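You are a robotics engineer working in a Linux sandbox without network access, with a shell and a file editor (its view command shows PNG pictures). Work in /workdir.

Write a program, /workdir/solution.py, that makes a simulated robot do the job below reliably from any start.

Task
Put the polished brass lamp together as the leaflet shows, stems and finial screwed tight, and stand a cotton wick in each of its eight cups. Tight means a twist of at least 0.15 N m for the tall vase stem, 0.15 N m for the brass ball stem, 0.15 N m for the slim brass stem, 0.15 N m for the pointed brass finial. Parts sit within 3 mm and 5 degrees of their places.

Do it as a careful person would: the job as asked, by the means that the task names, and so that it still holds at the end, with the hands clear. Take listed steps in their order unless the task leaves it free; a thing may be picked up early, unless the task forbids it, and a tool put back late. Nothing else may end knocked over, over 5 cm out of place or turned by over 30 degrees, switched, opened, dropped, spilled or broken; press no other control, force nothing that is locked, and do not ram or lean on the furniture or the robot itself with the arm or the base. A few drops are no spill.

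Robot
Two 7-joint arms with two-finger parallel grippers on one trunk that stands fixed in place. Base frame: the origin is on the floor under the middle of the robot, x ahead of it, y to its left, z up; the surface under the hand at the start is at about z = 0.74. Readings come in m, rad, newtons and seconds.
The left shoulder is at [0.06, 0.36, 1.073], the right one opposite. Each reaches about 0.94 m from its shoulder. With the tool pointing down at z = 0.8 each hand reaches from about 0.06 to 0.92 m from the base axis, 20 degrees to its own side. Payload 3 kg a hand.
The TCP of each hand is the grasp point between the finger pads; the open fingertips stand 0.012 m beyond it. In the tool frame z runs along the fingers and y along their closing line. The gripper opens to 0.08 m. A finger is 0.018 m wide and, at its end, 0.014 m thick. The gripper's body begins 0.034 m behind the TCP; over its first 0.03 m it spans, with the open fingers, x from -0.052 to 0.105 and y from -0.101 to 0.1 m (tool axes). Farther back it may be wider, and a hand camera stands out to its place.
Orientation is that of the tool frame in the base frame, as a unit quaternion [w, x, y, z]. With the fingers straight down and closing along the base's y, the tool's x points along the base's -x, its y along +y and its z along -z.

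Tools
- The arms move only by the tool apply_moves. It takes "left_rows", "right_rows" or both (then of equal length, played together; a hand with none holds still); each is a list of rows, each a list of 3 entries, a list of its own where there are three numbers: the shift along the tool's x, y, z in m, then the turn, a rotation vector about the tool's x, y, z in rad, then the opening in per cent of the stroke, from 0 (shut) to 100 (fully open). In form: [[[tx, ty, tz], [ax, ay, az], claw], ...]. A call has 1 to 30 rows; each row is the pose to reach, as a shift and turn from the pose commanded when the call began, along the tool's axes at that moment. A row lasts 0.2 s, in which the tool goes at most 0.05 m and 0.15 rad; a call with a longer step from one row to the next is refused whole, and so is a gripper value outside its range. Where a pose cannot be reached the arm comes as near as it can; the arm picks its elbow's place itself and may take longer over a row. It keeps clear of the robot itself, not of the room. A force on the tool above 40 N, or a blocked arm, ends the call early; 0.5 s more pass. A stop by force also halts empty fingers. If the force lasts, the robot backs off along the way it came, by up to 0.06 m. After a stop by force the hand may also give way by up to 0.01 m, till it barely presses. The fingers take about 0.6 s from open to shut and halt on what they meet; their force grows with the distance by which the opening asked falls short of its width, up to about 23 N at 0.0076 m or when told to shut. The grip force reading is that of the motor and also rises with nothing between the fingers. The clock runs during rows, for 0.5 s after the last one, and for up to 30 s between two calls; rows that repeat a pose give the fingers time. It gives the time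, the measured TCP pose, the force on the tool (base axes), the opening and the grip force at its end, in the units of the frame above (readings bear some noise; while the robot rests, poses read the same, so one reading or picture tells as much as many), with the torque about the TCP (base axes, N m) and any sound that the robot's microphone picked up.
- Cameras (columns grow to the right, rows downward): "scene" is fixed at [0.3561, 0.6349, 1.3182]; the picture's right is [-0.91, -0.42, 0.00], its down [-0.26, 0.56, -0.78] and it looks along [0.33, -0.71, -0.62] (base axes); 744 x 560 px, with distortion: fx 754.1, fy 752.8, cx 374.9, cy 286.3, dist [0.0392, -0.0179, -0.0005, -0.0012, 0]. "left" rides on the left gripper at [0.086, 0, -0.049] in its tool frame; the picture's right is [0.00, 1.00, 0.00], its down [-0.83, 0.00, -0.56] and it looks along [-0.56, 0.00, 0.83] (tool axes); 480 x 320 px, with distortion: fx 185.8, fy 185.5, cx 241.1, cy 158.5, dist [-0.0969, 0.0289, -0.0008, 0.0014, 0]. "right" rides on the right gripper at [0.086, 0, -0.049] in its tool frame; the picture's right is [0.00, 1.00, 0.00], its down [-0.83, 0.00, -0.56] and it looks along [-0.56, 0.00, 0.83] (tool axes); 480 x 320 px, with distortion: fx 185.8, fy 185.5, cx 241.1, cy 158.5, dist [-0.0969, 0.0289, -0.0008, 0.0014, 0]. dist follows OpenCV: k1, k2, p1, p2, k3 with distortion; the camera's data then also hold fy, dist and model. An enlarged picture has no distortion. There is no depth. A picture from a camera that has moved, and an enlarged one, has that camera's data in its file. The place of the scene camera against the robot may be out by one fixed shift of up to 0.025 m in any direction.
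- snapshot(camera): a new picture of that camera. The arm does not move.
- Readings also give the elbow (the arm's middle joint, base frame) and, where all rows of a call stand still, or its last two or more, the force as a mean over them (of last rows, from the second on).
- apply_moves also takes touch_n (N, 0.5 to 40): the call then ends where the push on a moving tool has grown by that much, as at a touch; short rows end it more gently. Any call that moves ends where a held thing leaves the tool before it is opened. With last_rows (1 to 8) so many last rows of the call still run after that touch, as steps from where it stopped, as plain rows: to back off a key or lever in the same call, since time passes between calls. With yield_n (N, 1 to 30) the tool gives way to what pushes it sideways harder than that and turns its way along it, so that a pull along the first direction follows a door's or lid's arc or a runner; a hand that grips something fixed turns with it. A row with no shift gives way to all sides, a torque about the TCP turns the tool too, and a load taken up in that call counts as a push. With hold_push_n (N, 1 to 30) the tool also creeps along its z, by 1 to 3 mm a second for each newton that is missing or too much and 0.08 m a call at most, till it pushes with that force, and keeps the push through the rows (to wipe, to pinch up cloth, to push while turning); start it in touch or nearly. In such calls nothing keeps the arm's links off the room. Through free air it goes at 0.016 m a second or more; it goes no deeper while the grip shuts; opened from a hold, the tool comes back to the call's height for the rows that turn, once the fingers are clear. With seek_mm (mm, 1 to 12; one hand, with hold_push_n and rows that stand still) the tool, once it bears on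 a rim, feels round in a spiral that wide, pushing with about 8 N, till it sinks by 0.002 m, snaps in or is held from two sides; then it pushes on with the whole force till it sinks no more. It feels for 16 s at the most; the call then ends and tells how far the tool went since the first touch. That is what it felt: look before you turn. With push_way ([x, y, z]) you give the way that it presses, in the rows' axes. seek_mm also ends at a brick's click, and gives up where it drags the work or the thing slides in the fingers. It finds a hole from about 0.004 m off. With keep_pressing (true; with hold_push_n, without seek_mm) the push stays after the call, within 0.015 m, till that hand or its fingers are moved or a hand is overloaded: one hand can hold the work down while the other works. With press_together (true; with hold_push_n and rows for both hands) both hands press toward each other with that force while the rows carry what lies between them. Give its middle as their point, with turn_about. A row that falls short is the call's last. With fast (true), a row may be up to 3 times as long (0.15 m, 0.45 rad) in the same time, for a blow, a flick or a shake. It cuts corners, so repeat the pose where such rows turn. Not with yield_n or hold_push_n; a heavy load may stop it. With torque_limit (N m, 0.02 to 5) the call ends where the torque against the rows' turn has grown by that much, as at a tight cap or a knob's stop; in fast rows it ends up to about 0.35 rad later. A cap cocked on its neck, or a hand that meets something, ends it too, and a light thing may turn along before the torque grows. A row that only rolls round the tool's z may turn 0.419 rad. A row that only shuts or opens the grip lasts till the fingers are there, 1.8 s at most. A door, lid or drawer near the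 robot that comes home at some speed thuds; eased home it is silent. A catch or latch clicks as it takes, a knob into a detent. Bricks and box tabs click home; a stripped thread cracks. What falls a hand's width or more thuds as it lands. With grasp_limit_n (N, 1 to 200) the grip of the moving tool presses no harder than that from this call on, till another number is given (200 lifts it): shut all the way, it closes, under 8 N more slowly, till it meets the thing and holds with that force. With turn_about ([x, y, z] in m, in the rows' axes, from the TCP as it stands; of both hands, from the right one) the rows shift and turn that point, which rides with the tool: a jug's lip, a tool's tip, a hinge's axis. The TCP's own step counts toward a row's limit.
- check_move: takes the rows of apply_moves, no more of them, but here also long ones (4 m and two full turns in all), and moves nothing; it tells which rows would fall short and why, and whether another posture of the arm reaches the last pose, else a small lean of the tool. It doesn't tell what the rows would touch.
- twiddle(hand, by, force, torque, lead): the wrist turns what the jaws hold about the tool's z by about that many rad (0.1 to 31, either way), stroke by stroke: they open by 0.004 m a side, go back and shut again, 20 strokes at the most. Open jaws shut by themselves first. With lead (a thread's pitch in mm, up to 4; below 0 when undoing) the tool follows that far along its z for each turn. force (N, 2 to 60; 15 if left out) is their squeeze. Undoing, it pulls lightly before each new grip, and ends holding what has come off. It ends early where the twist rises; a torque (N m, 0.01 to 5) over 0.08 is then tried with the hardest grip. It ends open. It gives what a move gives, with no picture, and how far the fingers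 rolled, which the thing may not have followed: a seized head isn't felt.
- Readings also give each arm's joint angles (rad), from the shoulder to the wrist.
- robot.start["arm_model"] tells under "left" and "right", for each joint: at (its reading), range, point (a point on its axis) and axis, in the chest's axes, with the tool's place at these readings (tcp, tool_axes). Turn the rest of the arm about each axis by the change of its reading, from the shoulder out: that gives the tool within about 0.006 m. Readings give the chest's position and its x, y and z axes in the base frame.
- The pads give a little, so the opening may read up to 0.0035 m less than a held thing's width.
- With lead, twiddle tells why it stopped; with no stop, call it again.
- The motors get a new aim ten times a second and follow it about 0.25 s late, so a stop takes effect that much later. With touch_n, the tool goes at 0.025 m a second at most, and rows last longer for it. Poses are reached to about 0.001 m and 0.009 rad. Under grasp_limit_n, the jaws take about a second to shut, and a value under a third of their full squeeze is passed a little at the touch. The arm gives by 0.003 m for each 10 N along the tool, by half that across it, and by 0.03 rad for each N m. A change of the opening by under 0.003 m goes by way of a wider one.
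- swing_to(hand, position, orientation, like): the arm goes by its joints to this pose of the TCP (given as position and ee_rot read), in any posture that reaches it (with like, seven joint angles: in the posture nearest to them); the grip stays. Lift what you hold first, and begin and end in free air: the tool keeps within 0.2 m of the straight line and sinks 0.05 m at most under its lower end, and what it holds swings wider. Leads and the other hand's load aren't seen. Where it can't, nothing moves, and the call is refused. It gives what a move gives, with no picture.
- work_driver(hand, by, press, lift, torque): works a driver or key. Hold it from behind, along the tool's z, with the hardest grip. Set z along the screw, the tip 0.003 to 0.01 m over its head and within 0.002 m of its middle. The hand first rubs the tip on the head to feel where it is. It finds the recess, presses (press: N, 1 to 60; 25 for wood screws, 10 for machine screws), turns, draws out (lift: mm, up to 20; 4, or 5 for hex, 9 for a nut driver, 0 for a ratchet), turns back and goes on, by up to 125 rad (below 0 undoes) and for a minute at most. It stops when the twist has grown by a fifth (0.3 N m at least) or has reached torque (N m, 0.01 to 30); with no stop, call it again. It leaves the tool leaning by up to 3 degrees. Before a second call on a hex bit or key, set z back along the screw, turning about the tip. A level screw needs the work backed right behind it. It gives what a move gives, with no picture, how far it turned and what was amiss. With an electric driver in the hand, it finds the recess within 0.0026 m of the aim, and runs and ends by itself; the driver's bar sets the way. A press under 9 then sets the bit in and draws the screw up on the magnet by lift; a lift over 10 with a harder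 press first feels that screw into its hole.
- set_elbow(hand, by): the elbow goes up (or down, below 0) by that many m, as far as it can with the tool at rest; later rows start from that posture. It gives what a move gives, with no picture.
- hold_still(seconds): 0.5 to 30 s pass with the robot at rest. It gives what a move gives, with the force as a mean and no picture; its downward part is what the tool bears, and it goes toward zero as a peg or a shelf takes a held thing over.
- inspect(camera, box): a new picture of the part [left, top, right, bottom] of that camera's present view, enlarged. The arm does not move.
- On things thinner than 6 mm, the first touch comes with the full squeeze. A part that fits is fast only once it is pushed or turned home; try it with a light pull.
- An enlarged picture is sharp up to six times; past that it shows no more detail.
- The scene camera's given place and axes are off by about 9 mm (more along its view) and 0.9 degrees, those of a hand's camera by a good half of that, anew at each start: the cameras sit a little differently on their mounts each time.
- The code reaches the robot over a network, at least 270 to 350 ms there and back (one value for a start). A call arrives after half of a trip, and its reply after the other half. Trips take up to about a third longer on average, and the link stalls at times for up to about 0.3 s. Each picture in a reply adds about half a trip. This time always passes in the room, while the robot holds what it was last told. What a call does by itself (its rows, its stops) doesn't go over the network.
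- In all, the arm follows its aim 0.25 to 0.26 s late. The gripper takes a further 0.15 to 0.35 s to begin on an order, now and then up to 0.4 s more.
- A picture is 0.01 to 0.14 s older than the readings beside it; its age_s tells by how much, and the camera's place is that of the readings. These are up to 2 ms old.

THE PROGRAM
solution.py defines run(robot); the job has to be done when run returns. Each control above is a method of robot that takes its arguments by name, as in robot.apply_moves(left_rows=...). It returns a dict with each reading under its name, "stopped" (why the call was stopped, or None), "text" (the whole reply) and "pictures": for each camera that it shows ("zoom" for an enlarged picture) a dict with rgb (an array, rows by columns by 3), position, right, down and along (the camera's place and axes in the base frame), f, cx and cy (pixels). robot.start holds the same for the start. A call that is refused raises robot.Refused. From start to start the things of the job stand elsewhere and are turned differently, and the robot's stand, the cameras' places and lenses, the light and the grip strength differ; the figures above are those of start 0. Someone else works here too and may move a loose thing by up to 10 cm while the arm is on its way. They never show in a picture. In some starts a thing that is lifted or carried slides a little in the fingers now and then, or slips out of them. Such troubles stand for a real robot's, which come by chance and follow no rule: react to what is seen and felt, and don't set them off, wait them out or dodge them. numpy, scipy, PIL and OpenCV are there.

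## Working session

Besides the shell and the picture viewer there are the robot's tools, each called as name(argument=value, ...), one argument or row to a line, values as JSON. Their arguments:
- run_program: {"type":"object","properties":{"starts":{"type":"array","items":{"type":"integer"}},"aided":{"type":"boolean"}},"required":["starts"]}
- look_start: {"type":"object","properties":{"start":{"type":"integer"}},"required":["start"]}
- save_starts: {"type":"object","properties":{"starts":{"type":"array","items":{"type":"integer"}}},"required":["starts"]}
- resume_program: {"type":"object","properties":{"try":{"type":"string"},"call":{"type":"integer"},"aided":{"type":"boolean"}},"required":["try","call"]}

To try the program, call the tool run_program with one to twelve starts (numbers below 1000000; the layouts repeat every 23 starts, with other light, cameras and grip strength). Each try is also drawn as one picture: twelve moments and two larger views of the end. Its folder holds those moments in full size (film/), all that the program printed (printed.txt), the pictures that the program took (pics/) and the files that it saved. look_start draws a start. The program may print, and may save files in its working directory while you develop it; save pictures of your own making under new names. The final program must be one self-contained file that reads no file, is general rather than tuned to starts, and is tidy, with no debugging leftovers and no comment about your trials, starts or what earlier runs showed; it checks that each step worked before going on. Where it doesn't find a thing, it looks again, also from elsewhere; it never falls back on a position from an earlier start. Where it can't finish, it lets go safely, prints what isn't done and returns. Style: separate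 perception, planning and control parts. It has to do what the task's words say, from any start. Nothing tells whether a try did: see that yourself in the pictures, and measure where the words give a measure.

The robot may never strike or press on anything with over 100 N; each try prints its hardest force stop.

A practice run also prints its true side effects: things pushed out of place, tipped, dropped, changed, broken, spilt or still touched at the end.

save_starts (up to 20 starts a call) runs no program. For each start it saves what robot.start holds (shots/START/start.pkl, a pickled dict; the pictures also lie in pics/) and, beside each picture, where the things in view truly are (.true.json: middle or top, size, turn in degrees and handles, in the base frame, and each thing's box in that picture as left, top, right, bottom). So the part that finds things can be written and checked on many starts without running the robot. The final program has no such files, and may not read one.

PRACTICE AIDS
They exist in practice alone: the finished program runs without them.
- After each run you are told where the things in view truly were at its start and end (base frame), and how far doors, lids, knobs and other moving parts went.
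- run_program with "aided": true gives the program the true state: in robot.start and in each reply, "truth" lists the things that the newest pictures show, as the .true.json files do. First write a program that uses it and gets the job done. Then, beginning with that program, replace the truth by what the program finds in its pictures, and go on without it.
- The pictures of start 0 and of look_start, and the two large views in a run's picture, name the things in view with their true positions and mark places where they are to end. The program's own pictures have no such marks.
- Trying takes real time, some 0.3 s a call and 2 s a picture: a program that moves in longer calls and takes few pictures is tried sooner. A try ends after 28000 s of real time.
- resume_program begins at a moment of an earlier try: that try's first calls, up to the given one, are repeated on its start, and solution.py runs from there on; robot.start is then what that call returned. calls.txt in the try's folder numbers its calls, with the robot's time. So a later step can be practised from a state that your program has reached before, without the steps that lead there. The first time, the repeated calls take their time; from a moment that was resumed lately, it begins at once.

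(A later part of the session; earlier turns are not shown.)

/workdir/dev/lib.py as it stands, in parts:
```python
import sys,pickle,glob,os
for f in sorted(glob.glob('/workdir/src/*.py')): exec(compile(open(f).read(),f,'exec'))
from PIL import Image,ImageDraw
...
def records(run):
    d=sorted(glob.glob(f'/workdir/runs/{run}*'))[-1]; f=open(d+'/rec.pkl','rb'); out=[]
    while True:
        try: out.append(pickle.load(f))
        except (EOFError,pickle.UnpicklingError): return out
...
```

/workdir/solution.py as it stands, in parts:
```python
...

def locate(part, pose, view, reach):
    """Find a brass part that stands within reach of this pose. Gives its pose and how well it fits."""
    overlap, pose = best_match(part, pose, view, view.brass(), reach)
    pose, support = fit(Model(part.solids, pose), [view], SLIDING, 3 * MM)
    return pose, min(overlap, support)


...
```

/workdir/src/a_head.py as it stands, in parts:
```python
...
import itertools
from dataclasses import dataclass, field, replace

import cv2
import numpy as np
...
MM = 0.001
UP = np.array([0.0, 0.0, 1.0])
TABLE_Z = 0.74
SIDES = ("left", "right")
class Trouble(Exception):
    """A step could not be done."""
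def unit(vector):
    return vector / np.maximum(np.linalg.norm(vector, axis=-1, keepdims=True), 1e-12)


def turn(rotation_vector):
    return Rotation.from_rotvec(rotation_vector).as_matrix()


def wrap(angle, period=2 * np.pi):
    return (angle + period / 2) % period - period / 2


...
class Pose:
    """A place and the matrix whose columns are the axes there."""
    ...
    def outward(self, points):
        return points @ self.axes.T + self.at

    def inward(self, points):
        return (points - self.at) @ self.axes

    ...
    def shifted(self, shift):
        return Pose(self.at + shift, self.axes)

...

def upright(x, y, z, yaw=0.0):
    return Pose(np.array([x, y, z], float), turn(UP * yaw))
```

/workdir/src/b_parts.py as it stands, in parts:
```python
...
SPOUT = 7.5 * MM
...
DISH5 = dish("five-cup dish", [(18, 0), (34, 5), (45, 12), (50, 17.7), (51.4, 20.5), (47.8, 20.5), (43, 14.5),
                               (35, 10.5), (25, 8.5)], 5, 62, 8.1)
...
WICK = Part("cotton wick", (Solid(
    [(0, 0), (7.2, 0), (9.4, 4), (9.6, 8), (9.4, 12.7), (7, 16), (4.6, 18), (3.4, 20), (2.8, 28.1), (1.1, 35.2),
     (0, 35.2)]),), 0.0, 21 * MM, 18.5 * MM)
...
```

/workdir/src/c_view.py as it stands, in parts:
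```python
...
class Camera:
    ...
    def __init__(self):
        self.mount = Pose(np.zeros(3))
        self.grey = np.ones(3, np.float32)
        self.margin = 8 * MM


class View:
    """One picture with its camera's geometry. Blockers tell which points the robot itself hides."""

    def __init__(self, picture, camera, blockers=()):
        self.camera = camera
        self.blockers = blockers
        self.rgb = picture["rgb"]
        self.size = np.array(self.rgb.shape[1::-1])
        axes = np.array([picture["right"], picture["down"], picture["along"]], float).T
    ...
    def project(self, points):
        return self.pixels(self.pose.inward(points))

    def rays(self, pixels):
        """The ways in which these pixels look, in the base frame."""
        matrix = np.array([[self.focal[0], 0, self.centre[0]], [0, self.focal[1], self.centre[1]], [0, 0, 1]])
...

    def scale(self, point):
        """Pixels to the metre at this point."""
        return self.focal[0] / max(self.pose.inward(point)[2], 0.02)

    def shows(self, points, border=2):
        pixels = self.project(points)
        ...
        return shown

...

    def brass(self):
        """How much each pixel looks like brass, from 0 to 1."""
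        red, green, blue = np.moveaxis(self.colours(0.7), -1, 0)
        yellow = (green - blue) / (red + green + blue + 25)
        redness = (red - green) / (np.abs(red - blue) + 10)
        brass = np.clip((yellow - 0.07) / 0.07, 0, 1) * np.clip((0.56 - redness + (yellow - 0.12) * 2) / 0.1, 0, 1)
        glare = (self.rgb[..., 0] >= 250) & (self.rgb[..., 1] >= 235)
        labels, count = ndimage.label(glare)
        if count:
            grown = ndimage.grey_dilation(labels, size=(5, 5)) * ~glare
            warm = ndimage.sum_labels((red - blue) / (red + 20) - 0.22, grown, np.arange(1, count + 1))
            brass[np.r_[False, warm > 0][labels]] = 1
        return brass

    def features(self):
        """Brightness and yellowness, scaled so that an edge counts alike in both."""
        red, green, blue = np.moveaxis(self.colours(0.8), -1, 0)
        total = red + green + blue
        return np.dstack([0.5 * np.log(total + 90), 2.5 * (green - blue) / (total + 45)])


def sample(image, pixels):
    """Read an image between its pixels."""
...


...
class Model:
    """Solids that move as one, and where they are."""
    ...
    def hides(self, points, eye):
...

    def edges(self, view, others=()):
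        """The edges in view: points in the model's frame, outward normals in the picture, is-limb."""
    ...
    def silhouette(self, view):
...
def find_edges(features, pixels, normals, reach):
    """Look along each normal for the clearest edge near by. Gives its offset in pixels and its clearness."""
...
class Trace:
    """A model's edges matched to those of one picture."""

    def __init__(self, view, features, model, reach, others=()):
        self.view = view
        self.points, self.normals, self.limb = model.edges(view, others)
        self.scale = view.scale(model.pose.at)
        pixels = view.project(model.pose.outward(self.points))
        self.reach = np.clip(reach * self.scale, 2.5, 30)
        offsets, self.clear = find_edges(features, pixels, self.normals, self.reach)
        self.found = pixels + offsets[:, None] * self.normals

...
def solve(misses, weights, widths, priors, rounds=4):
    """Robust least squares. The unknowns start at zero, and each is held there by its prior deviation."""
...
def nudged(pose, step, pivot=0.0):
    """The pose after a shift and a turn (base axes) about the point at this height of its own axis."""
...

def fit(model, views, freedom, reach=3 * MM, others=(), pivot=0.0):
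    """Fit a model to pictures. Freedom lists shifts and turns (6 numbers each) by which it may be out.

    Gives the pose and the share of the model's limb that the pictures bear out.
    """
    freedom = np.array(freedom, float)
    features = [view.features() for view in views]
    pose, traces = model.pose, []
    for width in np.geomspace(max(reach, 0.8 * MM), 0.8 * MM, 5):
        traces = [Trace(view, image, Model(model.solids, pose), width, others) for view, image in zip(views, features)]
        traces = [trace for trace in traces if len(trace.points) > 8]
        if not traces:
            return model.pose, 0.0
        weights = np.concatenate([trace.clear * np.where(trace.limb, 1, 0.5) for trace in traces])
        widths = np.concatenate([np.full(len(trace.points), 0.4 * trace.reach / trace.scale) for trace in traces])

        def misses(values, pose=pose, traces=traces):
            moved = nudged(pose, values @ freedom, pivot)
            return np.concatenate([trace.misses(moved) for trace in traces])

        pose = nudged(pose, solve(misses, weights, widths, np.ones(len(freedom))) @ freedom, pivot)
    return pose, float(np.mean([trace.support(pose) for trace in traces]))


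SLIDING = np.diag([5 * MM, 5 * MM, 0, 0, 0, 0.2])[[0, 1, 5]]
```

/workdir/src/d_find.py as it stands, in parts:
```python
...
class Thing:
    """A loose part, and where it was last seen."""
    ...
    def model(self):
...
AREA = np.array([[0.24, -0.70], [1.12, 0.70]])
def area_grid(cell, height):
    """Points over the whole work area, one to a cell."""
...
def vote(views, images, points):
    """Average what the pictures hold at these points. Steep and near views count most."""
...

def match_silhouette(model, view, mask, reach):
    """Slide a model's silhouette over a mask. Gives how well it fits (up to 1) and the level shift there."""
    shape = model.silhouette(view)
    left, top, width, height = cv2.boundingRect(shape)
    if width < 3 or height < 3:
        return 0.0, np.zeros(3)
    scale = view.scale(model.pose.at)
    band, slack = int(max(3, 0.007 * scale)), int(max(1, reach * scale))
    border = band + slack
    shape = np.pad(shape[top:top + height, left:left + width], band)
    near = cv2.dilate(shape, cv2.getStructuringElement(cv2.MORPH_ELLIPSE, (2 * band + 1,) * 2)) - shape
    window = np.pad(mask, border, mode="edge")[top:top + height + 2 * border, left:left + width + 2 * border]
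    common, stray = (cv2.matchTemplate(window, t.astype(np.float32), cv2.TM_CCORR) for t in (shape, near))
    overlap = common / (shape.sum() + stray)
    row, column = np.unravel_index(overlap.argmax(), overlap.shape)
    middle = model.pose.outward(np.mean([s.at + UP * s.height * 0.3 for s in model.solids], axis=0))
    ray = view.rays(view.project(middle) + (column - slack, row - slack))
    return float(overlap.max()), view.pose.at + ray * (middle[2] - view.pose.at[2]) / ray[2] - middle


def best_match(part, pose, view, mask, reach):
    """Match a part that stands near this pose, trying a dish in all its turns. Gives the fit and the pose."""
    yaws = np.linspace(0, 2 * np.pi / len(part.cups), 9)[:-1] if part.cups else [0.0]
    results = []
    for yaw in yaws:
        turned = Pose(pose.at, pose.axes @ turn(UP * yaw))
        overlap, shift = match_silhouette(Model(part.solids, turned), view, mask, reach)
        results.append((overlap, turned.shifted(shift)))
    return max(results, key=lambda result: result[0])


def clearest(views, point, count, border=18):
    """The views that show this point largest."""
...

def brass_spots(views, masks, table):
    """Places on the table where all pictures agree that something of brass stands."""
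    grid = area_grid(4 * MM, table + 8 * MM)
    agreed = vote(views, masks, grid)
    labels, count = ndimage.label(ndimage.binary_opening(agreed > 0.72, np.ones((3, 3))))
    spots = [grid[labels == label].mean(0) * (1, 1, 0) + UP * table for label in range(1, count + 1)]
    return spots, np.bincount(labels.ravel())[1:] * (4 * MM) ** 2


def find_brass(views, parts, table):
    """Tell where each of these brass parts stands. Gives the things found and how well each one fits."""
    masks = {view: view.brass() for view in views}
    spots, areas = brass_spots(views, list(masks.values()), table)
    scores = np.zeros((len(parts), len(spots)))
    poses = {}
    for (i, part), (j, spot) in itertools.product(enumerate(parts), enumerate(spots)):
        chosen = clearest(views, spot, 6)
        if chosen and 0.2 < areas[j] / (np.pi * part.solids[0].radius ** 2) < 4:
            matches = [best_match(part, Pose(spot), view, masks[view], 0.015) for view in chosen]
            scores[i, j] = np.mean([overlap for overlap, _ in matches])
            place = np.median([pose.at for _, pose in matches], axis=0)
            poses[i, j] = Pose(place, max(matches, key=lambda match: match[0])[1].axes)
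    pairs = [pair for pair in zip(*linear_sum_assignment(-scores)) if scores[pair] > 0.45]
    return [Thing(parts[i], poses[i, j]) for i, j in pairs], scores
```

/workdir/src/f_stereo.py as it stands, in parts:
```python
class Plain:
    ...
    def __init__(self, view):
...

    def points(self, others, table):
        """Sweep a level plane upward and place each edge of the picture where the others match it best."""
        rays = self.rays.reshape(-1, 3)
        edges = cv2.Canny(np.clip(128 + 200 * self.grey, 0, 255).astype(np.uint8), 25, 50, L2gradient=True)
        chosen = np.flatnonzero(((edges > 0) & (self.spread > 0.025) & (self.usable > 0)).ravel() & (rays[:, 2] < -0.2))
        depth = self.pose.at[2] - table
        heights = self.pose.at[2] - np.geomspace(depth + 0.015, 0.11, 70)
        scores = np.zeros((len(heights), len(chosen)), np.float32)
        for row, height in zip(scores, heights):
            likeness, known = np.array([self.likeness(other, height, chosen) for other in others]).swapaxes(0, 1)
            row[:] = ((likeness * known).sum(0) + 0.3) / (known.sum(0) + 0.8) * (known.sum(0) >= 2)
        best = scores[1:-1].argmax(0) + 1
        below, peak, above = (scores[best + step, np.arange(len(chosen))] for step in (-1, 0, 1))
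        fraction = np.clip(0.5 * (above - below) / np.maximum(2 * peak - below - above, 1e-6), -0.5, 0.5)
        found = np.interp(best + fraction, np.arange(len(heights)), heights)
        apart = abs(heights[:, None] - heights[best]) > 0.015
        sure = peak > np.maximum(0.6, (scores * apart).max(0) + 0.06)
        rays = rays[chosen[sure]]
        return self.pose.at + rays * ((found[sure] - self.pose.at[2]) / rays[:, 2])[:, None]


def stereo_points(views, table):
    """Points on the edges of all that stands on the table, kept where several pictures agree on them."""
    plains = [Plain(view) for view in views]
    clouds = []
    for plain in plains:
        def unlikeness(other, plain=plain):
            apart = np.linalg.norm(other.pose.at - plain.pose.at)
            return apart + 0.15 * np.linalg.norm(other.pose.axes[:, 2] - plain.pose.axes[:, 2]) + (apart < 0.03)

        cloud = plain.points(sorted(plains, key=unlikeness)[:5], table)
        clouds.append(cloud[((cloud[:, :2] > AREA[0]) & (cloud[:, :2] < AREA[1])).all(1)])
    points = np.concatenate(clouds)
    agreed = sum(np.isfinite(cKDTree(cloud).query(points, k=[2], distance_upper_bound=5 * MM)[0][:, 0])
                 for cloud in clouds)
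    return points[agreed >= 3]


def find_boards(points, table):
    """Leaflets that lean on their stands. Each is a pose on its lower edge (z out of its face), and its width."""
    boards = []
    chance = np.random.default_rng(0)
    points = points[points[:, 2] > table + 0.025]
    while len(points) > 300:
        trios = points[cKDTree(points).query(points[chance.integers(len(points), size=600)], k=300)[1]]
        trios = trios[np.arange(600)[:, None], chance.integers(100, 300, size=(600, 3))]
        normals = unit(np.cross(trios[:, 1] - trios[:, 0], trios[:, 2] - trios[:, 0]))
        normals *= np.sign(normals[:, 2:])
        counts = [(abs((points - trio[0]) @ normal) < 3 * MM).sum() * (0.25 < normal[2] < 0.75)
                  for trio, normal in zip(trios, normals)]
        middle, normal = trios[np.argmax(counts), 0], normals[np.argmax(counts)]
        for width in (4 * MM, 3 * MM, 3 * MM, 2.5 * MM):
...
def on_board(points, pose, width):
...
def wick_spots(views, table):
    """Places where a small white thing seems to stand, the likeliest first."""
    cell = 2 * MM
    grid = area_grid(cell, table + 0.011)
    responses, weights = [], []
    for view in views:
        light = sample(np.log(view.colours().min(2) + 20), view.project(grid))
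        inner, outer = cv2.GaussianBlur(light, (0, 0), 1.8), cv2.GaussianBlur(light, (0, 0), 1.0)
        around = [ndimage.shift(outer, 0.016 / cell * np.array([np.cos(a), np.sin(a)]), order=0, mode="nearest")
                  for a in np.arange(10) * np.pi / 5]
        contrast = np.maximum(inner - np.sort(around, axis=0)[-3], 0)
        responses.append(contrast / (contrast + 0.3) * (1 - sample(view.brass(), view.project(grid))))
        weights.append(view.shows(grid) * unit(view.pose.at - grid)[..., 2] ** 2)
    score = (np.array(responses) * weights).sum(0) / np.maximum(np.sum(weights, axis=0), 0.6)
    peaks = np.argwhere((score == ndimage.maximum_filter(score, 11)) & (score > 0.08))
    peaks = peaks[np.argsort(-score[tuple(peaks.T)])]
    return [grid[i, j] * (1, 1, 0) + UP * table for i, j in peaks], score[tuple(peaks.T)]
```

View /workdir/tmp/sheet.png

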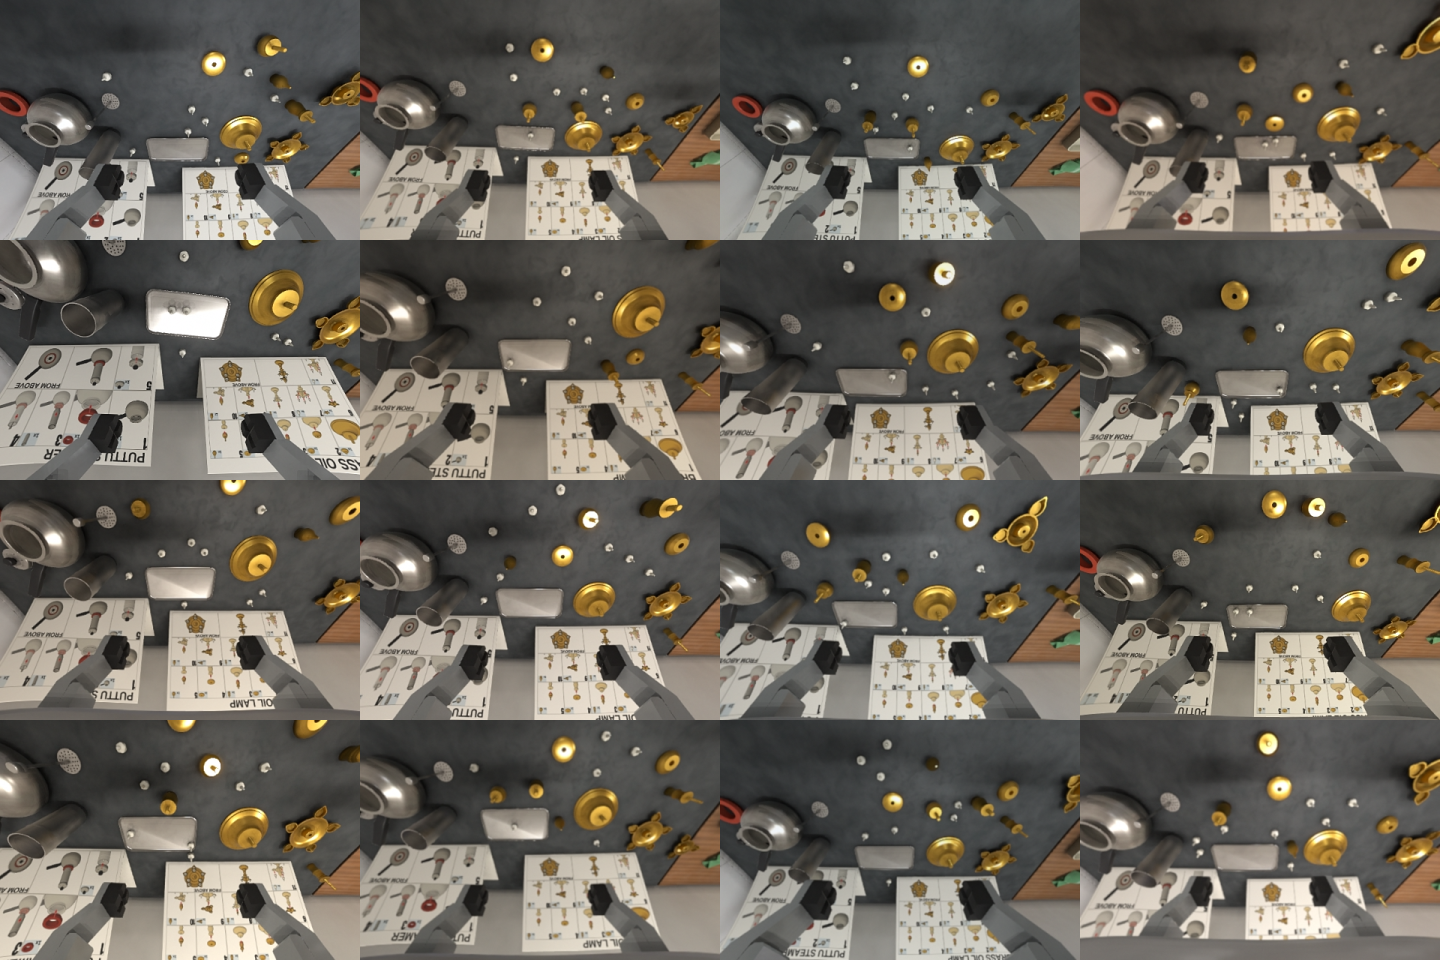

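```bash
cd /workdir; python - <<'E'
import pickle,re
st=pickle.load(open('shots/0/start.pkl','rb'))
for s in ('left','right'): print([j['range'] for j in st['arm_model'][s]['joints']] if 'joints' in st['arm_model'][s] else st['arm_model'][s])
E
python - <<'E'
import re
p='/workdir/src/'
s=open(p+'c_view.py').read()
s=s.replace('''        self.margin = 8 * MM


class View''','''        self.margin = 8 * MM

    def learn_grey(self, views):
        """Most of what is dim in pictures of the table is grey."""
        colours = np.concatenate([view.rgb[:view.size[1] // 2:4, ::4].reshape(-1, 3) for view in views]).astype(float)
        colours = colours[(colours.sum(1) > 90) & (colours.sum(1) < 400)]
        if len(colours):
            self.grey = np.median(colours / colours.mean(1, keepdims=True), axis=0).astype(np.float32)


class View''')
s=s.replace('''SLIDING = np.diag([5 * MM, 5 * MM, 0, 0, 0, 0.2])[[0, 1, 5]]
''','''SLIDING = np.diag([5 * MM, 5 * MM, 0, 0, 0, 0.2])[[0, 1, 5]]
STANDING = np.diag([5 * MM, 5 * MM, 3 * MM, 0, 0, 0.2])[[0, 1, 2, 5]]
LEANING = np.diag([3 * MM, 3 * MM, 1.5 * MM, 0.1, 0.1, 0.1])
''')
open(p+'c_view.py','w').write(s)
s=open(p+'f_stereo.py').read()
s=s.replace('(self, others, table)','(self, others)').replace('[:5], table)','[:5])').replace('(views, table)','(views)').replace('(points, table)','(points)')
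s=re.sub(r'(?<![a-z] the )(?<!the )\btable\b','TABLE_Z',s)
open(p+'f_stereo.py','w').write(s)
E
grep -n "TABLE_Z\|table" src/f_stereo.py
python - <<'E'
p='/workdir/src/d_find.py'
s=open(p).read()
s=s[:s.index('def brass_spots')]
s+='''def brass_spots(views, masks):
    """Places on the table where the pictures agree that something of brass stands, and the areas there."""
    cell = 4 * MM
    grid = area_grid(cell, TABLE_Z + 8 * MM)
    labels, count = ndimage.label(ndimage.binary_opening(vote(views, masks, grid) > 0.72, np.ones((3, 3))))
    spots = [on_table(grid[labels == label].mean(0)) for label in range(1, count + 1)]
    return list(zip(spots, np.bincount(labels.ravel())[1:] * cell ** 2))


def guess_brass(views, parts):
    """For each brass spot, list the things that it may be, each with how well it fits, the best first."""
    masks = {view: view.brass() for view in views}
    guesses = []
    for spot, area in brass_spots(views, list(masks.values())):
        chosen, options = clearest(views, spot, 5), []
        for part in parts:
            if chosen and 0.2 < area / (np.pi * part.solids[0].radius ** 2) < 4:
                matches = [best_match(part, Pose(spot), view, masks[view], 0.015) for view in chosen]
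                place = np.median([pose.at for _, pose in matches], axis=0)
                pose = Pose(place, max(matches, key=lambda match: match[0])[1].axes)
                options.append((np.mean([overlap for overlap, _ in matches]), Thing(part, pose)))
        options = sorted((option for option in options if option[0] > 0.35), key=lambda option: -option[0])
        if options:
            guesses.append(options)
    return guesses


def share_out(guesses, least):
    """Give each part to one spot at most, so that all fit best together. Gives the fits and the things."""
    parts = list(dict.fromkeys(thing.part for options in guesses for _, thing in options))
    scores, things = np.zeros((len(guesses), len(parts))), {}
    for i, options in enumerate(guesses):
        for score, thing in options:
            pair = i, parts.index(thing.part)
            scores[pair], things[pair] = score, thing
    return [(scores[pair], things[pair]) for pair in zip(*linear_sum_assignment(-scores)) if scores[pair] > least]


def slide_edges(model, view, reach, others=()):
    """Slide a model's limb over the picture's edges. Gives the level shift at which they match best."""
    points, normals, limb = model.edges(view, others)
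    if limb.sum() < 10:
        return np.zeros(3)
    every = 1 + limb.sum() // 120
    points, normals = model.pose.outward(points[limb][::every]), normals[limb][::every]
    middle = points.mean(0)
    shrink = min(1.0, 1 / (0.8 * MM * view.scale(middle)))
    features = cv2.resize(view.features(), None, fx=shrink, fy=shrink, interpolation=cv2.INTER_AREA)
    slack = int(reach * view.scale(middle) * shrink) + 1
    slopes = np.stack([cv2.Sobel(features, cv2.CV_32F, *order, scale=1 / 8) for order in ((1, 0), (0, 1))], -1)
    slopes = np.pad(slopes, [(slack + 1,) * 2] * 2 + [(0, 0)] * 2)
    whole = (slopes ** 2).sum((2, 3)) + 0.02 ** 2
    score = 0.0
    for (column, row), normal in zip(((view.project(points) + 0.5) * shrink + 1).astype(int), normals):
        window = np.s_[row:row + 2 * slack + 1, column:column + 2 * slack + 1]
        score = score + (((slopes[window] @ normal) ** 2).sum(2) / whole[window]) ** 2
    row, column = np.unravel_index(cv2.GaussianBlur(score, (0, 0), 1).argmax(), score.shape)
    return view.onto_level(view.project(middle) + np.array([column - slack, row - slack]) / shrink, middle[2]) - middle


def looks_right(model, part, view, others=()):
    """The share of a part's surface in view that has the colour of its kind, brass or cotton."""
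    rows, columns = np.nonzero(cv2.erode(model.silhouette(view), np.ones((5, 5), np.uint8)))
    every = 1 + len(rows) // 300
    pixels = np.c_[columns[::every], rows[::every]].astype(float)
    if len(pixels) < 5:
        return 0.0
    depth = np.linalg.norm(model.pose.outward(UP * part.height / 2) - view.pose.at)
    points = view.pose.at + view.rays(pixels) * depth
    seen = view.shows(points)
    for other in others:
        seen &= ~other.hides(points, view.pose.at)
    brass = sample(view.brass(), pixels[seen])
    if part is WICK:
        bright = sample(view.colours(), pixels[seen]).min(-1) > 0.9 * np.quantile(view.colours().min(-1), 0.3)
        return float(((1 - brass) * bright).sum() / max(seen.sum(), 5))
    return float(brass.sum() / max(seen.sum(), 5))


def locate(thing, view, reach, others=()):
    """Find a thing that stands within reach of its pose. Gives its pose and how well the picture bears it out."""
    starts = [thing.pose, thing.pose.shifted(slide_edges(thing.model, view, reach, others))]
    if thing.part is not WICK:
        starts.append(best_match(thing.part, thing.pose, view, view.brass(), reach)[1])
    results = []
    for start in starts:
        pose, support = fit(Model(thing.part.solids, start), [view], SLIDING, 2.5 * MM, others)
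        colour = looks_right(Model(thing.part.solids, pose), thing.part, view, others)
        results.append((pose, support * min(1.0, colour / 0.6)))
    return max(results, key=lambda result: result[1])
'''
s=s.replace('''    ray = view.rays(view.project(middle) + (column - slack, row - slack))
    return float(overlap.max()), view.pose.at + ray * (middle[2] - view.pose.at[2]) / ray[2] - middle
''','''    found = view.onto_level(view.project(middle) + (column - slack, row - slack), middle[2])
    return float(overlap.max()), found - middle
''')
open(p,'w').write(s)
p='/workdir/src/c_view.py'
s=open(p).read()
s=s.replace('''    def scale(self, point):''','''    def onto_level(self, pixel, height):
        """The point at this height that the pixel shows."""
        ray = self.rays(pixel)
        return self.pose.at + ray * (height - self.pose.at[2]) / ray[2]

    def scale(self, point):''')
s=s.replace('''    def brass(self):
''','''    @cached_property
    def brass(self):
''').replace('''    def features(self):
''','''    @cached_property
    def features(self):
''')
s=s.replace('''def __init__(self, view, features, model, reach, others=()):''','''def __init__(self, view, model, reach, others=()):''').replace('find_edges(features, pixels, self.normals','find_edges(view.features, pixels, self.normals')
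s=s.replace('''    features = [view.features() for view in views]
''','').replace('''[Trace(view, image, Model(model.solids, pose), width, others) for view, image in zip(views, features)]''','[Trace(view, Model(model.solids, pose), width, others) for view in views]')
open(p,'w').write(s)
p='/workdir/src/a_head.py'
s=open(p).read()
s=s.replace('from dataclasses import dataclass, field, replace\n','from dataclasses import dataclass, field, replace\nfrom functools import cached_property\n')
s=s.replace('''def upright(x''','''def on_table(point):
    return np.array([point[0], point[1], TABLE_Z])


def apart(one, other):
    """The level distance between points."""
    return np.linalg.norm(one[..., :2] - other[..., :2], axis=-1)


def upright(x''')
open(p,'w').write(s)
E
sed -i 's/view\.brass()/view.brass/g; s/view\.features()/view.features/g; s/grid\[i, j\] \* (1, 1, 0) + UP \* TABLE_Z/on_table(grid[i, j])/' src/d_find.py src/f_stereo.py
python - <<'E'
p='/workdir/src/d_find.py'
s=open(p).read()
s=s.replace('def brass_spots(views, masks):','def brass_spots(views):').replace('''    labels, count = ndimage.label(ndimage.binary_opening(vote(views, masks, grid) > 0.72, np.ones((3, 3))))
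''','''    agreed = vote(views, [view.brass for view in views], grid)
    labels, count = ndimage.label(ndimage.binary_opening(agreed > 0.72, np.ones((3, 3))))
''').replace('''    masks = {view: view.brass for view in views}
''','').replace('brass_spots(views, list(masks.values()))','brass_spots(views)').replace('view, masks[view], 0.015','view, 0.015').replace('view, view.brass, reach','view, reach')
s=s.replace('def match_silhouette(model, view, mask, reach):','def match_silhouette(model, view, reach):').replace('over a mask.',"over the picture's brass.").replace('np.pad(mask, border','np.pad(view.brass, border').replace('def best_match(part, pose, view, mask, reach)','def best_match(part, pose, view, reach)').replace('turned), view, mask, reach)','turned), view, reach)')
open(p,'w').write(s)
E
cat > src/e_calib.py <<'E'


def calibrate(sightings):
    """Adjust the cameras' mounts and the things' poses till all pictures agree.

    Sightings are pairs of a view and a brass thing in it that stands on the table.
    """
    traces = []
    for view, thing in sightings:
        pose, support = locate(thing, view, 0.02)
        pose, support = fit(Model(thing.part.solids, pose), [view], STANDING, 2 * MM)
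        if support > 0.3:
            if thing.part.cups:
                slip = wrap(pose.yaw - thing.pose.yaw, 2 * np.pi / len(thing.part.cups))
                pose = upright(*pose.at, thing.pose.yaw + slip)
            traces.append((Trace(view, Model(thing.part.solids, pose), MM), thing))
    if not traces:
        raise Trouble("no brass part could be made out")
    cameras = list(dict.fromkeys(trace.view.camera for trace, _ in traces))
    things = list(dict.fromkeys(thing for _, thing in traces))
    priors = np.r_[np.tile([0.006] * 3 + [0.012] * 3, len(cameras)), np.tile([0.02, 0.02, 0.2], len(things))]

    for width in np.array([10, 4, 1.5, 0.8, 0.5, 0.4, 0.3]) * MM:
        if width < MM:
            traces = [(Trace(trace.view, thing.model, 2.5 * width), thing) for trace, thing in traces]
        mounts, poses = [camera.mount for camera in cameras], [thing.pose for thing in things]

        def misses(values, mounts=mounts, poses=poses, traces=traces):
            for camera, mount, step in zip(cameras, mounts, values[:6 * len(cameras)].reshape(-1, 6)):
                camera.mount = mount @ Pose(step[:3], turn(step[3:]))
            for thing, pose, (x, y, yaw) in zip(things, poses, values[6 * len(cameras):].reshape(-1, 3)):
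                thing.pose = nudged(pose, np.array([x, y, 0, 0, 0, yaw * bool(thing.part.cups)]))
            return np.concatenate([trace.misses(thing.pose) for trace, thing in traces])

        weights = np.concatenate([trace.clear * np.where(trace.limb, 1, 0.5) * 40 / max(len(trace.points), 40)
                                  for trace, _ in traces])
        widths = np.concatenate([np.full(len(trace.points), max(width, 0.8 / trace.scale)) for trace, _ in traces])
        misses(solve(misses, weights, widths, priors))
    for camera in cameras:
        camera.margin = 2.5 * MM
E
```

```text
{'at': [0.22689, 0.04451, 0.11956, 2.02493, -0.00611, 1.07233, 0.34959], 'range': [[-2.86234, 2.86234], [-1.72788, 1.72788], [-2.86234, 2.86234], [0.10472, 3.03687], [-2.86234, 2.86234], [-0.57596, 3.12414], [-3.64774, 2.07694]], 'point': [[0.06, 0.36, 0.0], [0.06, 0.36, 0.0], [0.0737, 0.3568, 0.3157], [0.1512, 0.3288, 0.312], [0.5054, 0.2004, 0.201], [0.5054, 0.2004, 0.201], [0.5881, 0.1703, 0.094]], 'axis': [[0.0, 0.0, -1.0], [0.225, 0.9744, 0.0], [-0.0433, 0.01, -0.999], [0.3395, 0.9406, -0.0053], [-0.8253, 0.3006, 0.478], [0.3422, 0.9396, 0.0], [-0.0001, 0.0, 1.0]], 'slides': [False, False, False, False, False, False, False], 'tcp': [0.5881, 0.1703, -0.006], 'tool_axes': [[-1.0, -0.0004, -0.0001], [-0.0004, 1.0, 0.0], [0.0001, 0.0, -1.0]]}
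{'at': [0.12549, -0.25499, 0.13352, 2.43892, 0.04136, 0.95592, 0.23038], 'range': [[-2.86234, 2.86234], [-1.72788, 1.72788], [-2.86234, 2.86234], [0.10472, 3.03687], [-2.86234, 2.86234], [-0.57596, 3.12414], [-3.64774, 2.07694]], 'point': [[0.06, -0.36, 0.0], [0.06, -0.36, 0.0], [-0.0191, -0.37, 0.3058], [0.0581, -0.3492, 0.3264], [0.4089, -0.2632, 0.1722], [0.4089, -0.2632, 0.1722], [0.4945, -0.2431, 0.0652]], 'axis': [[0.0, 0.0, 1.0], [-0.1251, 0.9921, 0.0], [-0.2502, -0.0316, 0.9677], [-0.2518, 0.9672, -0.0336], [0.7951, 0.1869, -0.577], [-0.2288, 0.9735, 0.0002], [-0.0002, 0.0001, -1.0]], 'slides': [False, False, False, False, False, False, False], 'tcp': [0.4945, -0.2431, -0.0348], 'tool_axes': [[-1.0, -0.0003, 0.0002], [-0.0003, 1.0, 0.0001], [-0.0002, 0.0001, -1.0]]}
39:        depth = self.pose.at[2] - TABLE_Z
56:    """Points on the edges of all that stands on the table, kept where several pictures agree on them."""
76:    points = points[points[:, 2] > TABLE_Z + 0.025]
100:        foot = middle + across * (low + high) / 2 + slope * (TABLE_Z - middle[2]) / slope[2]
114:    grid = area_grid(cell, TABLE_Z + 0.011)
127:    return [grid[i, j] * (1, 1, 0) + UP * TABLE_Z for i, j in peaks], score[tuple(peaks.T)]
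```

```bash
cd /workdir; sed -i 's/return \[grid\[i, j\] \* (1, 1, 0) + UP \* TABLE_Z for/return [on_table(grid[i, j]) for/' src/f_stereo.py
cat > src/h_arm.py <<'E'


# --------------------------------------------------------------------------
# Planning
# --------------------------------------------------------------------------

FULL_OPENING = 0.08
MAX_ROWS = 30
FINGERS_DOWN = np.diag([-1.0, 1.0, -1.0])


def hand_axes(yaw, pitch=0.0):
    """Tool axes. At no yaw the camera is on the robot's side; a pitch above 0 lowers the camera."""
    return turn(UP * yaw) @ turn([0, -pitch, 0]) @ FINGERS_DOWN


def ball_box(corner, opposite, radius, slack):
    """Fill a box (mm) with balls. Each row is a centre, a radius and the room that the ball wants round it."""
    spans = []
    for low, high in zip(np.minimum(corner, opposite), np.maximum(corner, opposite)):
        inner = max(high - low - 2 * radius, 0)
        spans.append((low + high) / 2 + np.linspace(-inner / 2, inner / 2, int(np.ceil(inner / radius / 1.2)) + 1))
    return np.array([(*centre, radius, slack) for centre in itertools.product(*spans)]) * MM


def finger_balls(opening):
    half = opening / 2 / MM
    boxes = [ball_box((-9, side * half, -10), (9, side * (half + 14), 12), 6, 2) for side in (-1, 1)]
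    boxes += [ball_box((-11, side * (half + 2), -38), (11, side * (half + 26), -10), 10, 2) for side in (-1, 1)]
    return np.concatenate(boxes)


def load_balls(part, held):
    """Balls round a part that the hand holds at this pose."""
    radius = min(part.radius, 0.02)
    ring = [(part.radius - radius) * np.array([np.cos(angle), np.sin(angle), 0])
            for angle in np.linspace(0, 2 * np.pi, 1 + int(np.ceil((part.radius - radius) / 0.004)))]
    centres = np.array([point + UP * height for point in ring for height in np.arange(0.008, part.height, 0.02)])
    return np.c_[held.outward(centres), np.full((len(centres), 2), (radius, 0.0))]


GRIPPER_BALLS = np.concatenate([
    ball_box((-22, -101, -56), (22, 101, -34.5), 11, 4),
    ball_box((-31, -103, -122), (31, 103, -45), 31, 4),
    ball_box((-53, -19, -88), (-28, 19, -45), 10, 4),
    ball_box((95, 0, -67), (95, 0, -67), 25, 4),
    ball_box((68, 0, -79), (68, 0, -79), 9, 4),
    ball_box((52, 0, -87), (52, 0, -87), 9, 4),
    ball_box((-42, -98, -168), (42, -40, -112), 28, 5),
    ball_box((0, 0, -310), (0, 0, -100), 48, 6)])


class Arm:
    """The geometry of one arm: what it reaches, and where its links then lie."""

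    UPPER, FORE = 0.3266, 0.3928
    LINKS = np.array([(share, radius, 0.012) for share, radius in
                      zip(np.linspace(0, 1, 7), (0.085, 0.085, 0.085, 0.075, 0.07, 0.075, 0.085))])

    def __init__(self, side):
        self.side = side
        self.sign = 1 if side == "left" else -1
        self.shoulder = np.array([0.06, 0.36 * self.sign, 1.073])
        self.rest = Pose(np.array([0.38, 0.44 * self.sign, 1.1]), hand_axes(0))

    def joints(self, at, axes):
        """Where the wrist and the elbow are for these tool poses, with the elbow up, and how far the wrist is bent."""
        along = axes[:, :, 2]
        flange = at - 0.207 * along
        forearm = unit(flange - self.shoulder)
        lateral = unit(np.cross(UP, forearm))
        for _ in range(3):
            hinge = np.cross(forearm, along)
            hinge = unit(hinge * np.sign((hinge * lateral).sum(1, keepdims=True)) + 0.05 * lateral)
            wrist = flange + 0.088 * unit(np.cross(hinge, along))
            span = np.linalg.norm(wrist - self.shoulder, axis=1, keepdims=True)
            way = (wrist - self.shoulder) / span
            out = np.clip((self.UPPER ** 2 - self.FORE ** 2 + span ** 2) / (2 * span), -self.UPPER, self.UPPER)
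            elbow = self.shoulder + out * way + np.sqrt(self.UPPER ** 2 - out ** 2) * unit(UP - way * way[:, 2:])
            forearm = unit(wrist - elbow)
        bend = np.arctan2((np.cross(forearm, along) * hinge).sum(1), (forearm * along).sum(1))
        return wrist, elbow, hinge, bend

    def ease(self, at, axes):
        """How far within its limits the arm is at these tool poses, as a length. Below 0 is out of reach."""
        wrist, _, hinge, bend = self.joints(at, axes)
        span = np.linalg.norm(wrist - self.shoulder, axis=1)
        roll = np.arctan2((axes[:, :, 0] * hinge).sum(1), (axes[:, :, 1] * hinge).sum(1))
        roll = wrap(0.785 * self.sign - roll)
        return np.min([0.703 - span, span - 0.27, 0.1 * (2.7 - abs(roll)), 0.1 * (bend - 0.1),
                       at[:, 1] * self.sign + 0.18], axis=0)

    def link_balls(self, at, axes):
        """Centres of balls along the forearm, for these tool poses."""
        wrist, elbow, _, _ = self.joints(at, axes)
        return wrist[:, None] + self.LINKS[:, :1] * (elbow - wrist)[:, None]

    def bearing(self, point):
        return np.arctan2(*(point - self.shoulder)[1::-1])

    def yaw_and_lean(self, pose):
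        """Split a tool pose's turn into a yaw within the wrist's range and a lean."""
        level = Pose(pose.at, pose.axes @ FINGERS_DOWN)
        middle = self.bearing(pose.at) - 0.785 * self.sign
        yaw = middle + wrap(level.yaw - middle)
        return yaw, Rotation.from_matrix(turn(-UP * yaw) @ level.axes).as_rotvec()

    def between(self, start, goal, shares):
        """Poses at these shares of the way from one tool pose to another."""
        (yaw0, lean0), (yaw1, lean1) = self.yaw_and_lean(start), self.yaw_and_lean(goal)
        shares = np.reshape(shares, (-1, 1))
        axes = turn(UP * (yaw0 + shares * (yaw1 - yaw0))) @ turn(lean0 + shares * (lean1 - lean0)) @ FINGERS_DOWN
        return [Pose(*pair) for pair in zip(start.at + shares * (goal.at - start.at), axes)]

    def steps(self, start, goal, pace):
        """How many rows a move takes."""
        (yaw0, lean0), (yaw1, lean1) = self.yaw_and_lean(start), self.yaw_and_lean(goal)
        swing, tip = abs(yaw1 - yaw0), np.linalg.norm(lean1 - lean0)
        angle = np.hypot(swing, tip + 0.4 * swing * max(np.linalg.norm(lean0), np.linalg.norm(lean1)))
        return int(np.ceil(max(np.linalg.norm(goal.at - start.at) / pace, angle / 0.135, 1)))

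    def legs(self, start, goal, pace):
        """Rows for a straight move that eases in and out, as lists short enough for one call each."""
        count = self.steps(start, goal, pace)
        if count > MAX_ROWS - 4:
            middle = self.between(start, goal, 0.5)[0]
            return self.legs(start, middle, pace) + self.legs(middle, goal, pace)
        speeds = np.r_[0.5, np.ones(count - 1), 0.45, 0.15]
        return [self.between(start, goal, np.cumsum(speeds) / speeds.sum())]
E
cat > src/i_space.py <<'E'


FAR = 0.13


@cache
def envelope(part):
    """Distances from all that a part sweeps when it is spun, by height and radius, a millimetre to a cell."""
    free = np.ones((int((part.height + 2 * FAR) / MM), int((part.radius + FAR) / MM)), np.uint8)
    for solid in part.solids:
        offset = np.hypot(*solid.at[:2])
        outline = np.r_[solid.outline, solid.outline * (-1, 1)] + (offset, solid.at[2] + FAR)
        if offset:
            outline = cv2.convexHull(np.r_[outline, outline + (SPOUT, 0)].astype(np.float32))[:, 0]
        cv2.fillPoly(free, [np.round(outline / MM).astype(np.int32)], 0)
    return (ndimage.distance_transform_edt(free) - ndimage.distance_transform_edt(1 - free)).astype(np.float32) * MM


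def distance_from(things, points):
    """How far each point is from the nearest of these things, up to FAR."""
    nearest = np.full(points.shape[:-1], FAR)
    for thing in things:
        table = envelope(thing.part)
        near = ((points - thing.middle) ** 2).sum(-1) < (np.hypot(thing.part.radius, thing.part.height / 2) + FAR) ** 2
        if near.any():
            local = thing.pose.inward(points[near])
            rows = np.clip((local[:, 2] + FAR) / MM + 0.5, 0, len(table) - 1).astype(int)
            columns = np.minimum(np.hypot(local[:, 0], local[:, 1]) / MM + 0.5, table.shape[1] - 1).astype(int)
            nearest[near] = np.minimum(nearest[near], table[rows, columns])
    return nearest


class Clutter:
    """All that stands on the table and is no part of the lamp, as a map of heights."""

    CELL = 5 * MM
    TALLEST = 0.29
    LEAFLET = 0.32

    def __init__(self, heights=None, rough=None):
        self.shape = area_grid(self.CELL, 0).shape[:2]
        self.heights = np.full(self.shape, self.TALLEST) if heights is None else heights
        rough = self.heights > 0 if rough is None else rough
        self.open_table = ndimage.distance_transform_edt(~rough) * self.CELL
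        levels = np.arange(0, self.heights.max() + FAR, self.CELL)
        free = (levels > self.heights[..., None]) | (self.heights[..., None] == 0)
        self.field = ((ndimage.distance_transform_edt(free) - 0.5) * self.CELL).astype(np.float32)

    @classmethod
    def mapped(cls, points, things):
        """Make the map from points on edges. Those on the lamp's parts, and stray ones, are left out."""
        grid = area_grid(cls.CELL, TABLE_Z)
        boards = find_boards(points)
        keep = (points[:, 2] > TABLE_Z + 4 * MM) & (distance_from(things, points) > 8 * MM)
        for board in boards:
            keep &= ~on_board(points, *board)
        points = points[keep]
        points = points[cKDTree(points).query_ball_point(points, 0.012, return_length=True) >= 14]
        heights = np.zeros(grid.shape[:2])
        cells = np.minimum(np.round((points[:, :2] - AREA[0]) / cls.CELL), np.array(heights.shape) - 1).astype(int)
        np.maximum.at(heights, tuple(cells.T), points[:, 2] - TABLE_Z)
        heights = ndimage.grey_closing(heights, size=(3, 3))
        rough = ndimage.binary_fill_holes(ndimage.binary_closing(heights > 0, iterations=3) | (heights > 0))
        heights *= heights > 0.01
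        for pose, width in boards:
            local = pose.inward(grid)
            rise = np.maximum(-local[..., 2] / pose.axes[2, 2], 0)
            top = cls.LEAFLET * pose.axes[2, 1]
            under = (abs(local[..., 0]) < width / 2) & (rise > 0) & (rise < 2 * top)
            heights = np.maximum(heights, np.minimum(rise, top) * under)
        return cls(heights, rough | (heights > 0))

    def distance(self, points):
        cells = (points - (*AREA[0], TABLE_Z)) / self.CELL
        inside = np.clip(cells, 0, np.array(self.field.shape) - 1)
        within = ndimage.map_coordinates(self.field, inside.reshape(-1, 3).T, order=1).reshape(points.shape[:-1])
        return within + np.linalg.norm(cells - inside, axis=-1) * self.CELL

    def bare_within(self, points):
        """How far from these points the table is bare."""
        cells = (points[..., :2] - AREA[0]) / self.CELL
        return ndimage.map_coordinates(self.open_table, cells.reshape(-1, 2).T, order=1).reshape(points.shape[:-1])


@dataclass
class Space:
    """What a hand has to keep clear of. Snug things are those that the fingers work on: they may come close."""

    clutter: Clutter
    things: list
    snug: tuple = ()

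    def distance(self, points):
        return np.minimum(self.clutter.distance(points), distance_from(self.things, points))

    def room(self, arm, poses, opening, load=None):
        """The room to spare round the arm at each of these tool poses, and within its reach. Below 0 won't do."""
        at, axes = np.array([pose.at for pose in poses]), np.array([pose.axes for pose in poses])
        balls = np.concatenate([GRIPPER_BALLS, finger_balls(opening)] + ([] if load is None else [load]))
        centres = np.concatenate([arm.link_balls(at, axes), at[:, None] + balls[:, :3] @ axes.swapaxes(1, 2)], axis=1)
        radii, slack = np.concatenate([arm.LINKS[:, 1:], balls[:, 3:]]).T
        room = (self.distance(centres) - radii - slack).min(1)
        body = np.s_[:len(arm.LINKS) + len(GRIPPER_BALLS)]
        above = (centres[:, body, 2] - TABLE_Z - radii[body] - slack[body]).min(1)
        close = (distance_from(self.snug, centres[:, body]) - radii[body]).min(1)
        return np.min([room, above, np.where(close < 0.5 * MM, close - 0.5 * MM, FAR), arm.ease(at, axes)], axis=0)

    def sees(self, eye, thing):
        """How far the line of sight to a thing stays from all else."""
        line = np.linspace(thing.middle + unit(eye - thing.middle) * 0.015, eye, 60)
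        others = [other for other in self.things if other is not thing]
        return float(replace(self, things=others).distance(line).min())
E
sed -i 's/^from functools import cached_property/from functools import cache, cached_property/' src/a_head.py
python - <<'E'
exec(open('dev/lib.py').read())
# check the arm model against recorded joint angles and elbows
import glob
for run in ('013','010','011'):
  rows=[]
  for name,kw,r,tag in records(run):
    if isinstance(r,dict) and 'time' in r:
        for s in SIDES:
            q=r[s+'_ee_rot'];P=Pose(np.array(r[s+'_position']),Rotation.from_quat(q[1:]+q[:1]).as_matrix())
            a=Arm(s); w,e,h,b=a.joints(P.at[None],P.axes[None]); ja=r[s+'_joint angles']
            roll=np.arctan2(P.axes[:,0]@h[0],P.axes[:,1]@h[0])
            rows.append((np.linalg.norm(e[0]-r[s+'_elbow']),b[0]-ja[5],wrap(roll*a.sign-ja[6]),wrap(roll*a.sign+ja[6]),a.sign))
  rows=np.array(rows); print(run,rows.min(0),rows.max(0))
print(len(GRIPPER_BALLS),len(finger_balls(.03)),len(load_balls(DISH5,Pose(np.zeros(3)))))
E
```

```text
013 [ 0.0008  0.1757 -2.7156 -0.0638 -1.    ] [0.2162 0.5219 2.9394 0.3565 1.    ]
010 [ 0.002  -0.1375 -3.0671 -0.807  -1.    ] [0.243  0.4982 3.1315 2.3294 1.    ]
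011 [ 0.0008  0.1885 -1.3089 -0.0235 -1.    ] [0.047  0.2116 0.7794 0.1854 1.    ]
83 40 18
```

```bash
cd /workdir; python - <<'E'
exec(open('dev/lib.py').read())
for run,s,ev in (('013','right',8),('013','left',12),('010','right',14),('010','left',14)):
  k=0;last=None
  for name,kw,r,tag in records(run):
    if isinstance(r,dict) and 'time' in r and s+'_rows' in kw:
            k+=1
            q=r[s+'_ee_rot'];P=Pose(np.array(r[s+'_position']),Rotation.from_quat(q[1:]+q[:1]).as_matrix())
            a=Arm(s); w,e,h,b=a.joints(P.at[None],P.axes[None]); ja=r[s+'_joint angles']
            roll=np.arctan2(P.axes[:,0]@h[0],P.axes[:,1]@h[0]); d=np.linalg.norm(e[0]-r[s+'_elbow'])
            if k%ev==0 or (d>.12 and k%3==0): print(run,s,P.at,np.round(a.yaw_and_lean(P)[0],2),a.yaw_and_lean(P)[1].round(2),'elb',e[0].round(2),np.round(r[s+'_elbow'],2),'b %.2f %.2f roll %.2f %.2f'%(b[0],ja[5],roll,ja[6]))
E
```

```text
013 right [ 0.3621 -0.0562  0.8066] 0.5 [-0.  0.  0.] elb [ 0.17 -0.25  1.36] [ 0.19 -0.28  1.36] b 0.49 0.29 roll 0.29 0.49
013 right [ 0.3754 -0.0484  0.8647] 0.51 [-0. -0.  0.] elb [ 0.14 -0.28  1.38] [ 0.15 -0.29  1.38] b 0.67 0.46 roll 0.28 0.35
013 right [ 0.4579 -0.086   0.7662] 0.5 [-0. -0. -0.] elb [ 0.23 -0.24  1.32] [ 0.26 -0.28  1.32] b 0.48 0.29 roll 0.11 0.38
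013 right [ 0.4368 -0.0144  0.8069] 0.5 [ 0.  0. -0.] elb [ 0.2  -0.23  1.33] [ 0.24 -0.26  1.33] b 0.62 0.43 roll 0.24 0.47
013 right [0.4698 0.0034 0.865 ] 0.5 [ 0.  0. -0.] elb [ 0.19 -0.24  1.35] [ 0.22 -0.27  1.34] b 0.80 0.60 roll 0.23 0.39
013 right [0.4577 0.0308 0.755 ] 0.5 [-0. -0. -0.] elb [ 0.24 -0.19  1.29] [ 0.27 -0.23  1.28] b 0.60 0.42 roll 0.28 0.55
013 right [ 0.4502 -0.12    0.9999] 3.0 [0. 0. 0.] elb [ 0.08 -0.35  1.4 ] [ 0.08 -0.34  1.4 ] b 1.06 0.85 roll -2.45 -2.46
013 left [0.4286 0.1989 1.0201] -1.57 [ 0.   -0.85  0.  ] elb [0.02 0.36 1.4 ] [0.05 0.56 1.33] b 1.14 0.61 roll 1.93 -1.64
010 right [ 0.4955 -0.271   0.8777] 1.0 [-0.  -0.5 -0. ] elb [ 0.15 -0.34  1.39] [ 0.16 -0.34  1.38] b 0.41 0.34 roll -1.53 -2.02
010 right [ 0.5631 -0.269   0.8817] -0.9 [ 0.01  0.   -0.  ] elb [ 0.2  -0.33  1.37] [ 0.16 -0.15  1.3 ] b 0.78 0.85 roll 1.08 0.45
010 right [ 0.4297 -0.0426  0.8711] 0.0 [-0.  0.  0.] elb [ 0.16 -0.27  1.37] [ 0.09 -0.19  1.35] b 0.74 0.62 roll 0.71 0.29
010 left [0.3838 0.1426 0.8779] -1.0 [ 0.  -0.5 -0. ] elb [0.11 0.32 1.39] [0.16 0.33 1.38] b 0.10 -0.40 roll 1.91 0.42
010 left [0.6056 0.1938 0.8704] 0.0 [ 0.  0. -0.] elb [0.24 0.3  1.34] [0.28 0.44 1.3 ] b 0.85 0.80 roll -0.30 0.78
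010 left [0.3497 0.3058 0.871 ] -0.13 [ 0.   -0.07  0.  ] elb [0.04 0.36 1.4 ] [0.05 0.49 1.37] b 0.52 0.51 roll -0.06 0.69
010 left [0.5574 0.1615 0.8659] -0.9 [-0.   -0.01  0.  ] elb [0.22 0.3  1.35] [0.27 0.44 1.31] b 0.78 0.74 roll 0.52 0.00
010 left [0.4955 0.0965 0.8713] 0.0 [-0. -0.  0.] elb [0.19 0.28 1.36] [0.24 0.37 1.35] b 0.76 0.64 roll -0.54 0.95
010 left [0.4    0.3994 1.0798] 0.01 [-0. -0.  0.] elb [-0.07  0.35  1.37] [-0.05  0.57  1.3 ] b 1.35 1.37 roll 0.11 0.48
```

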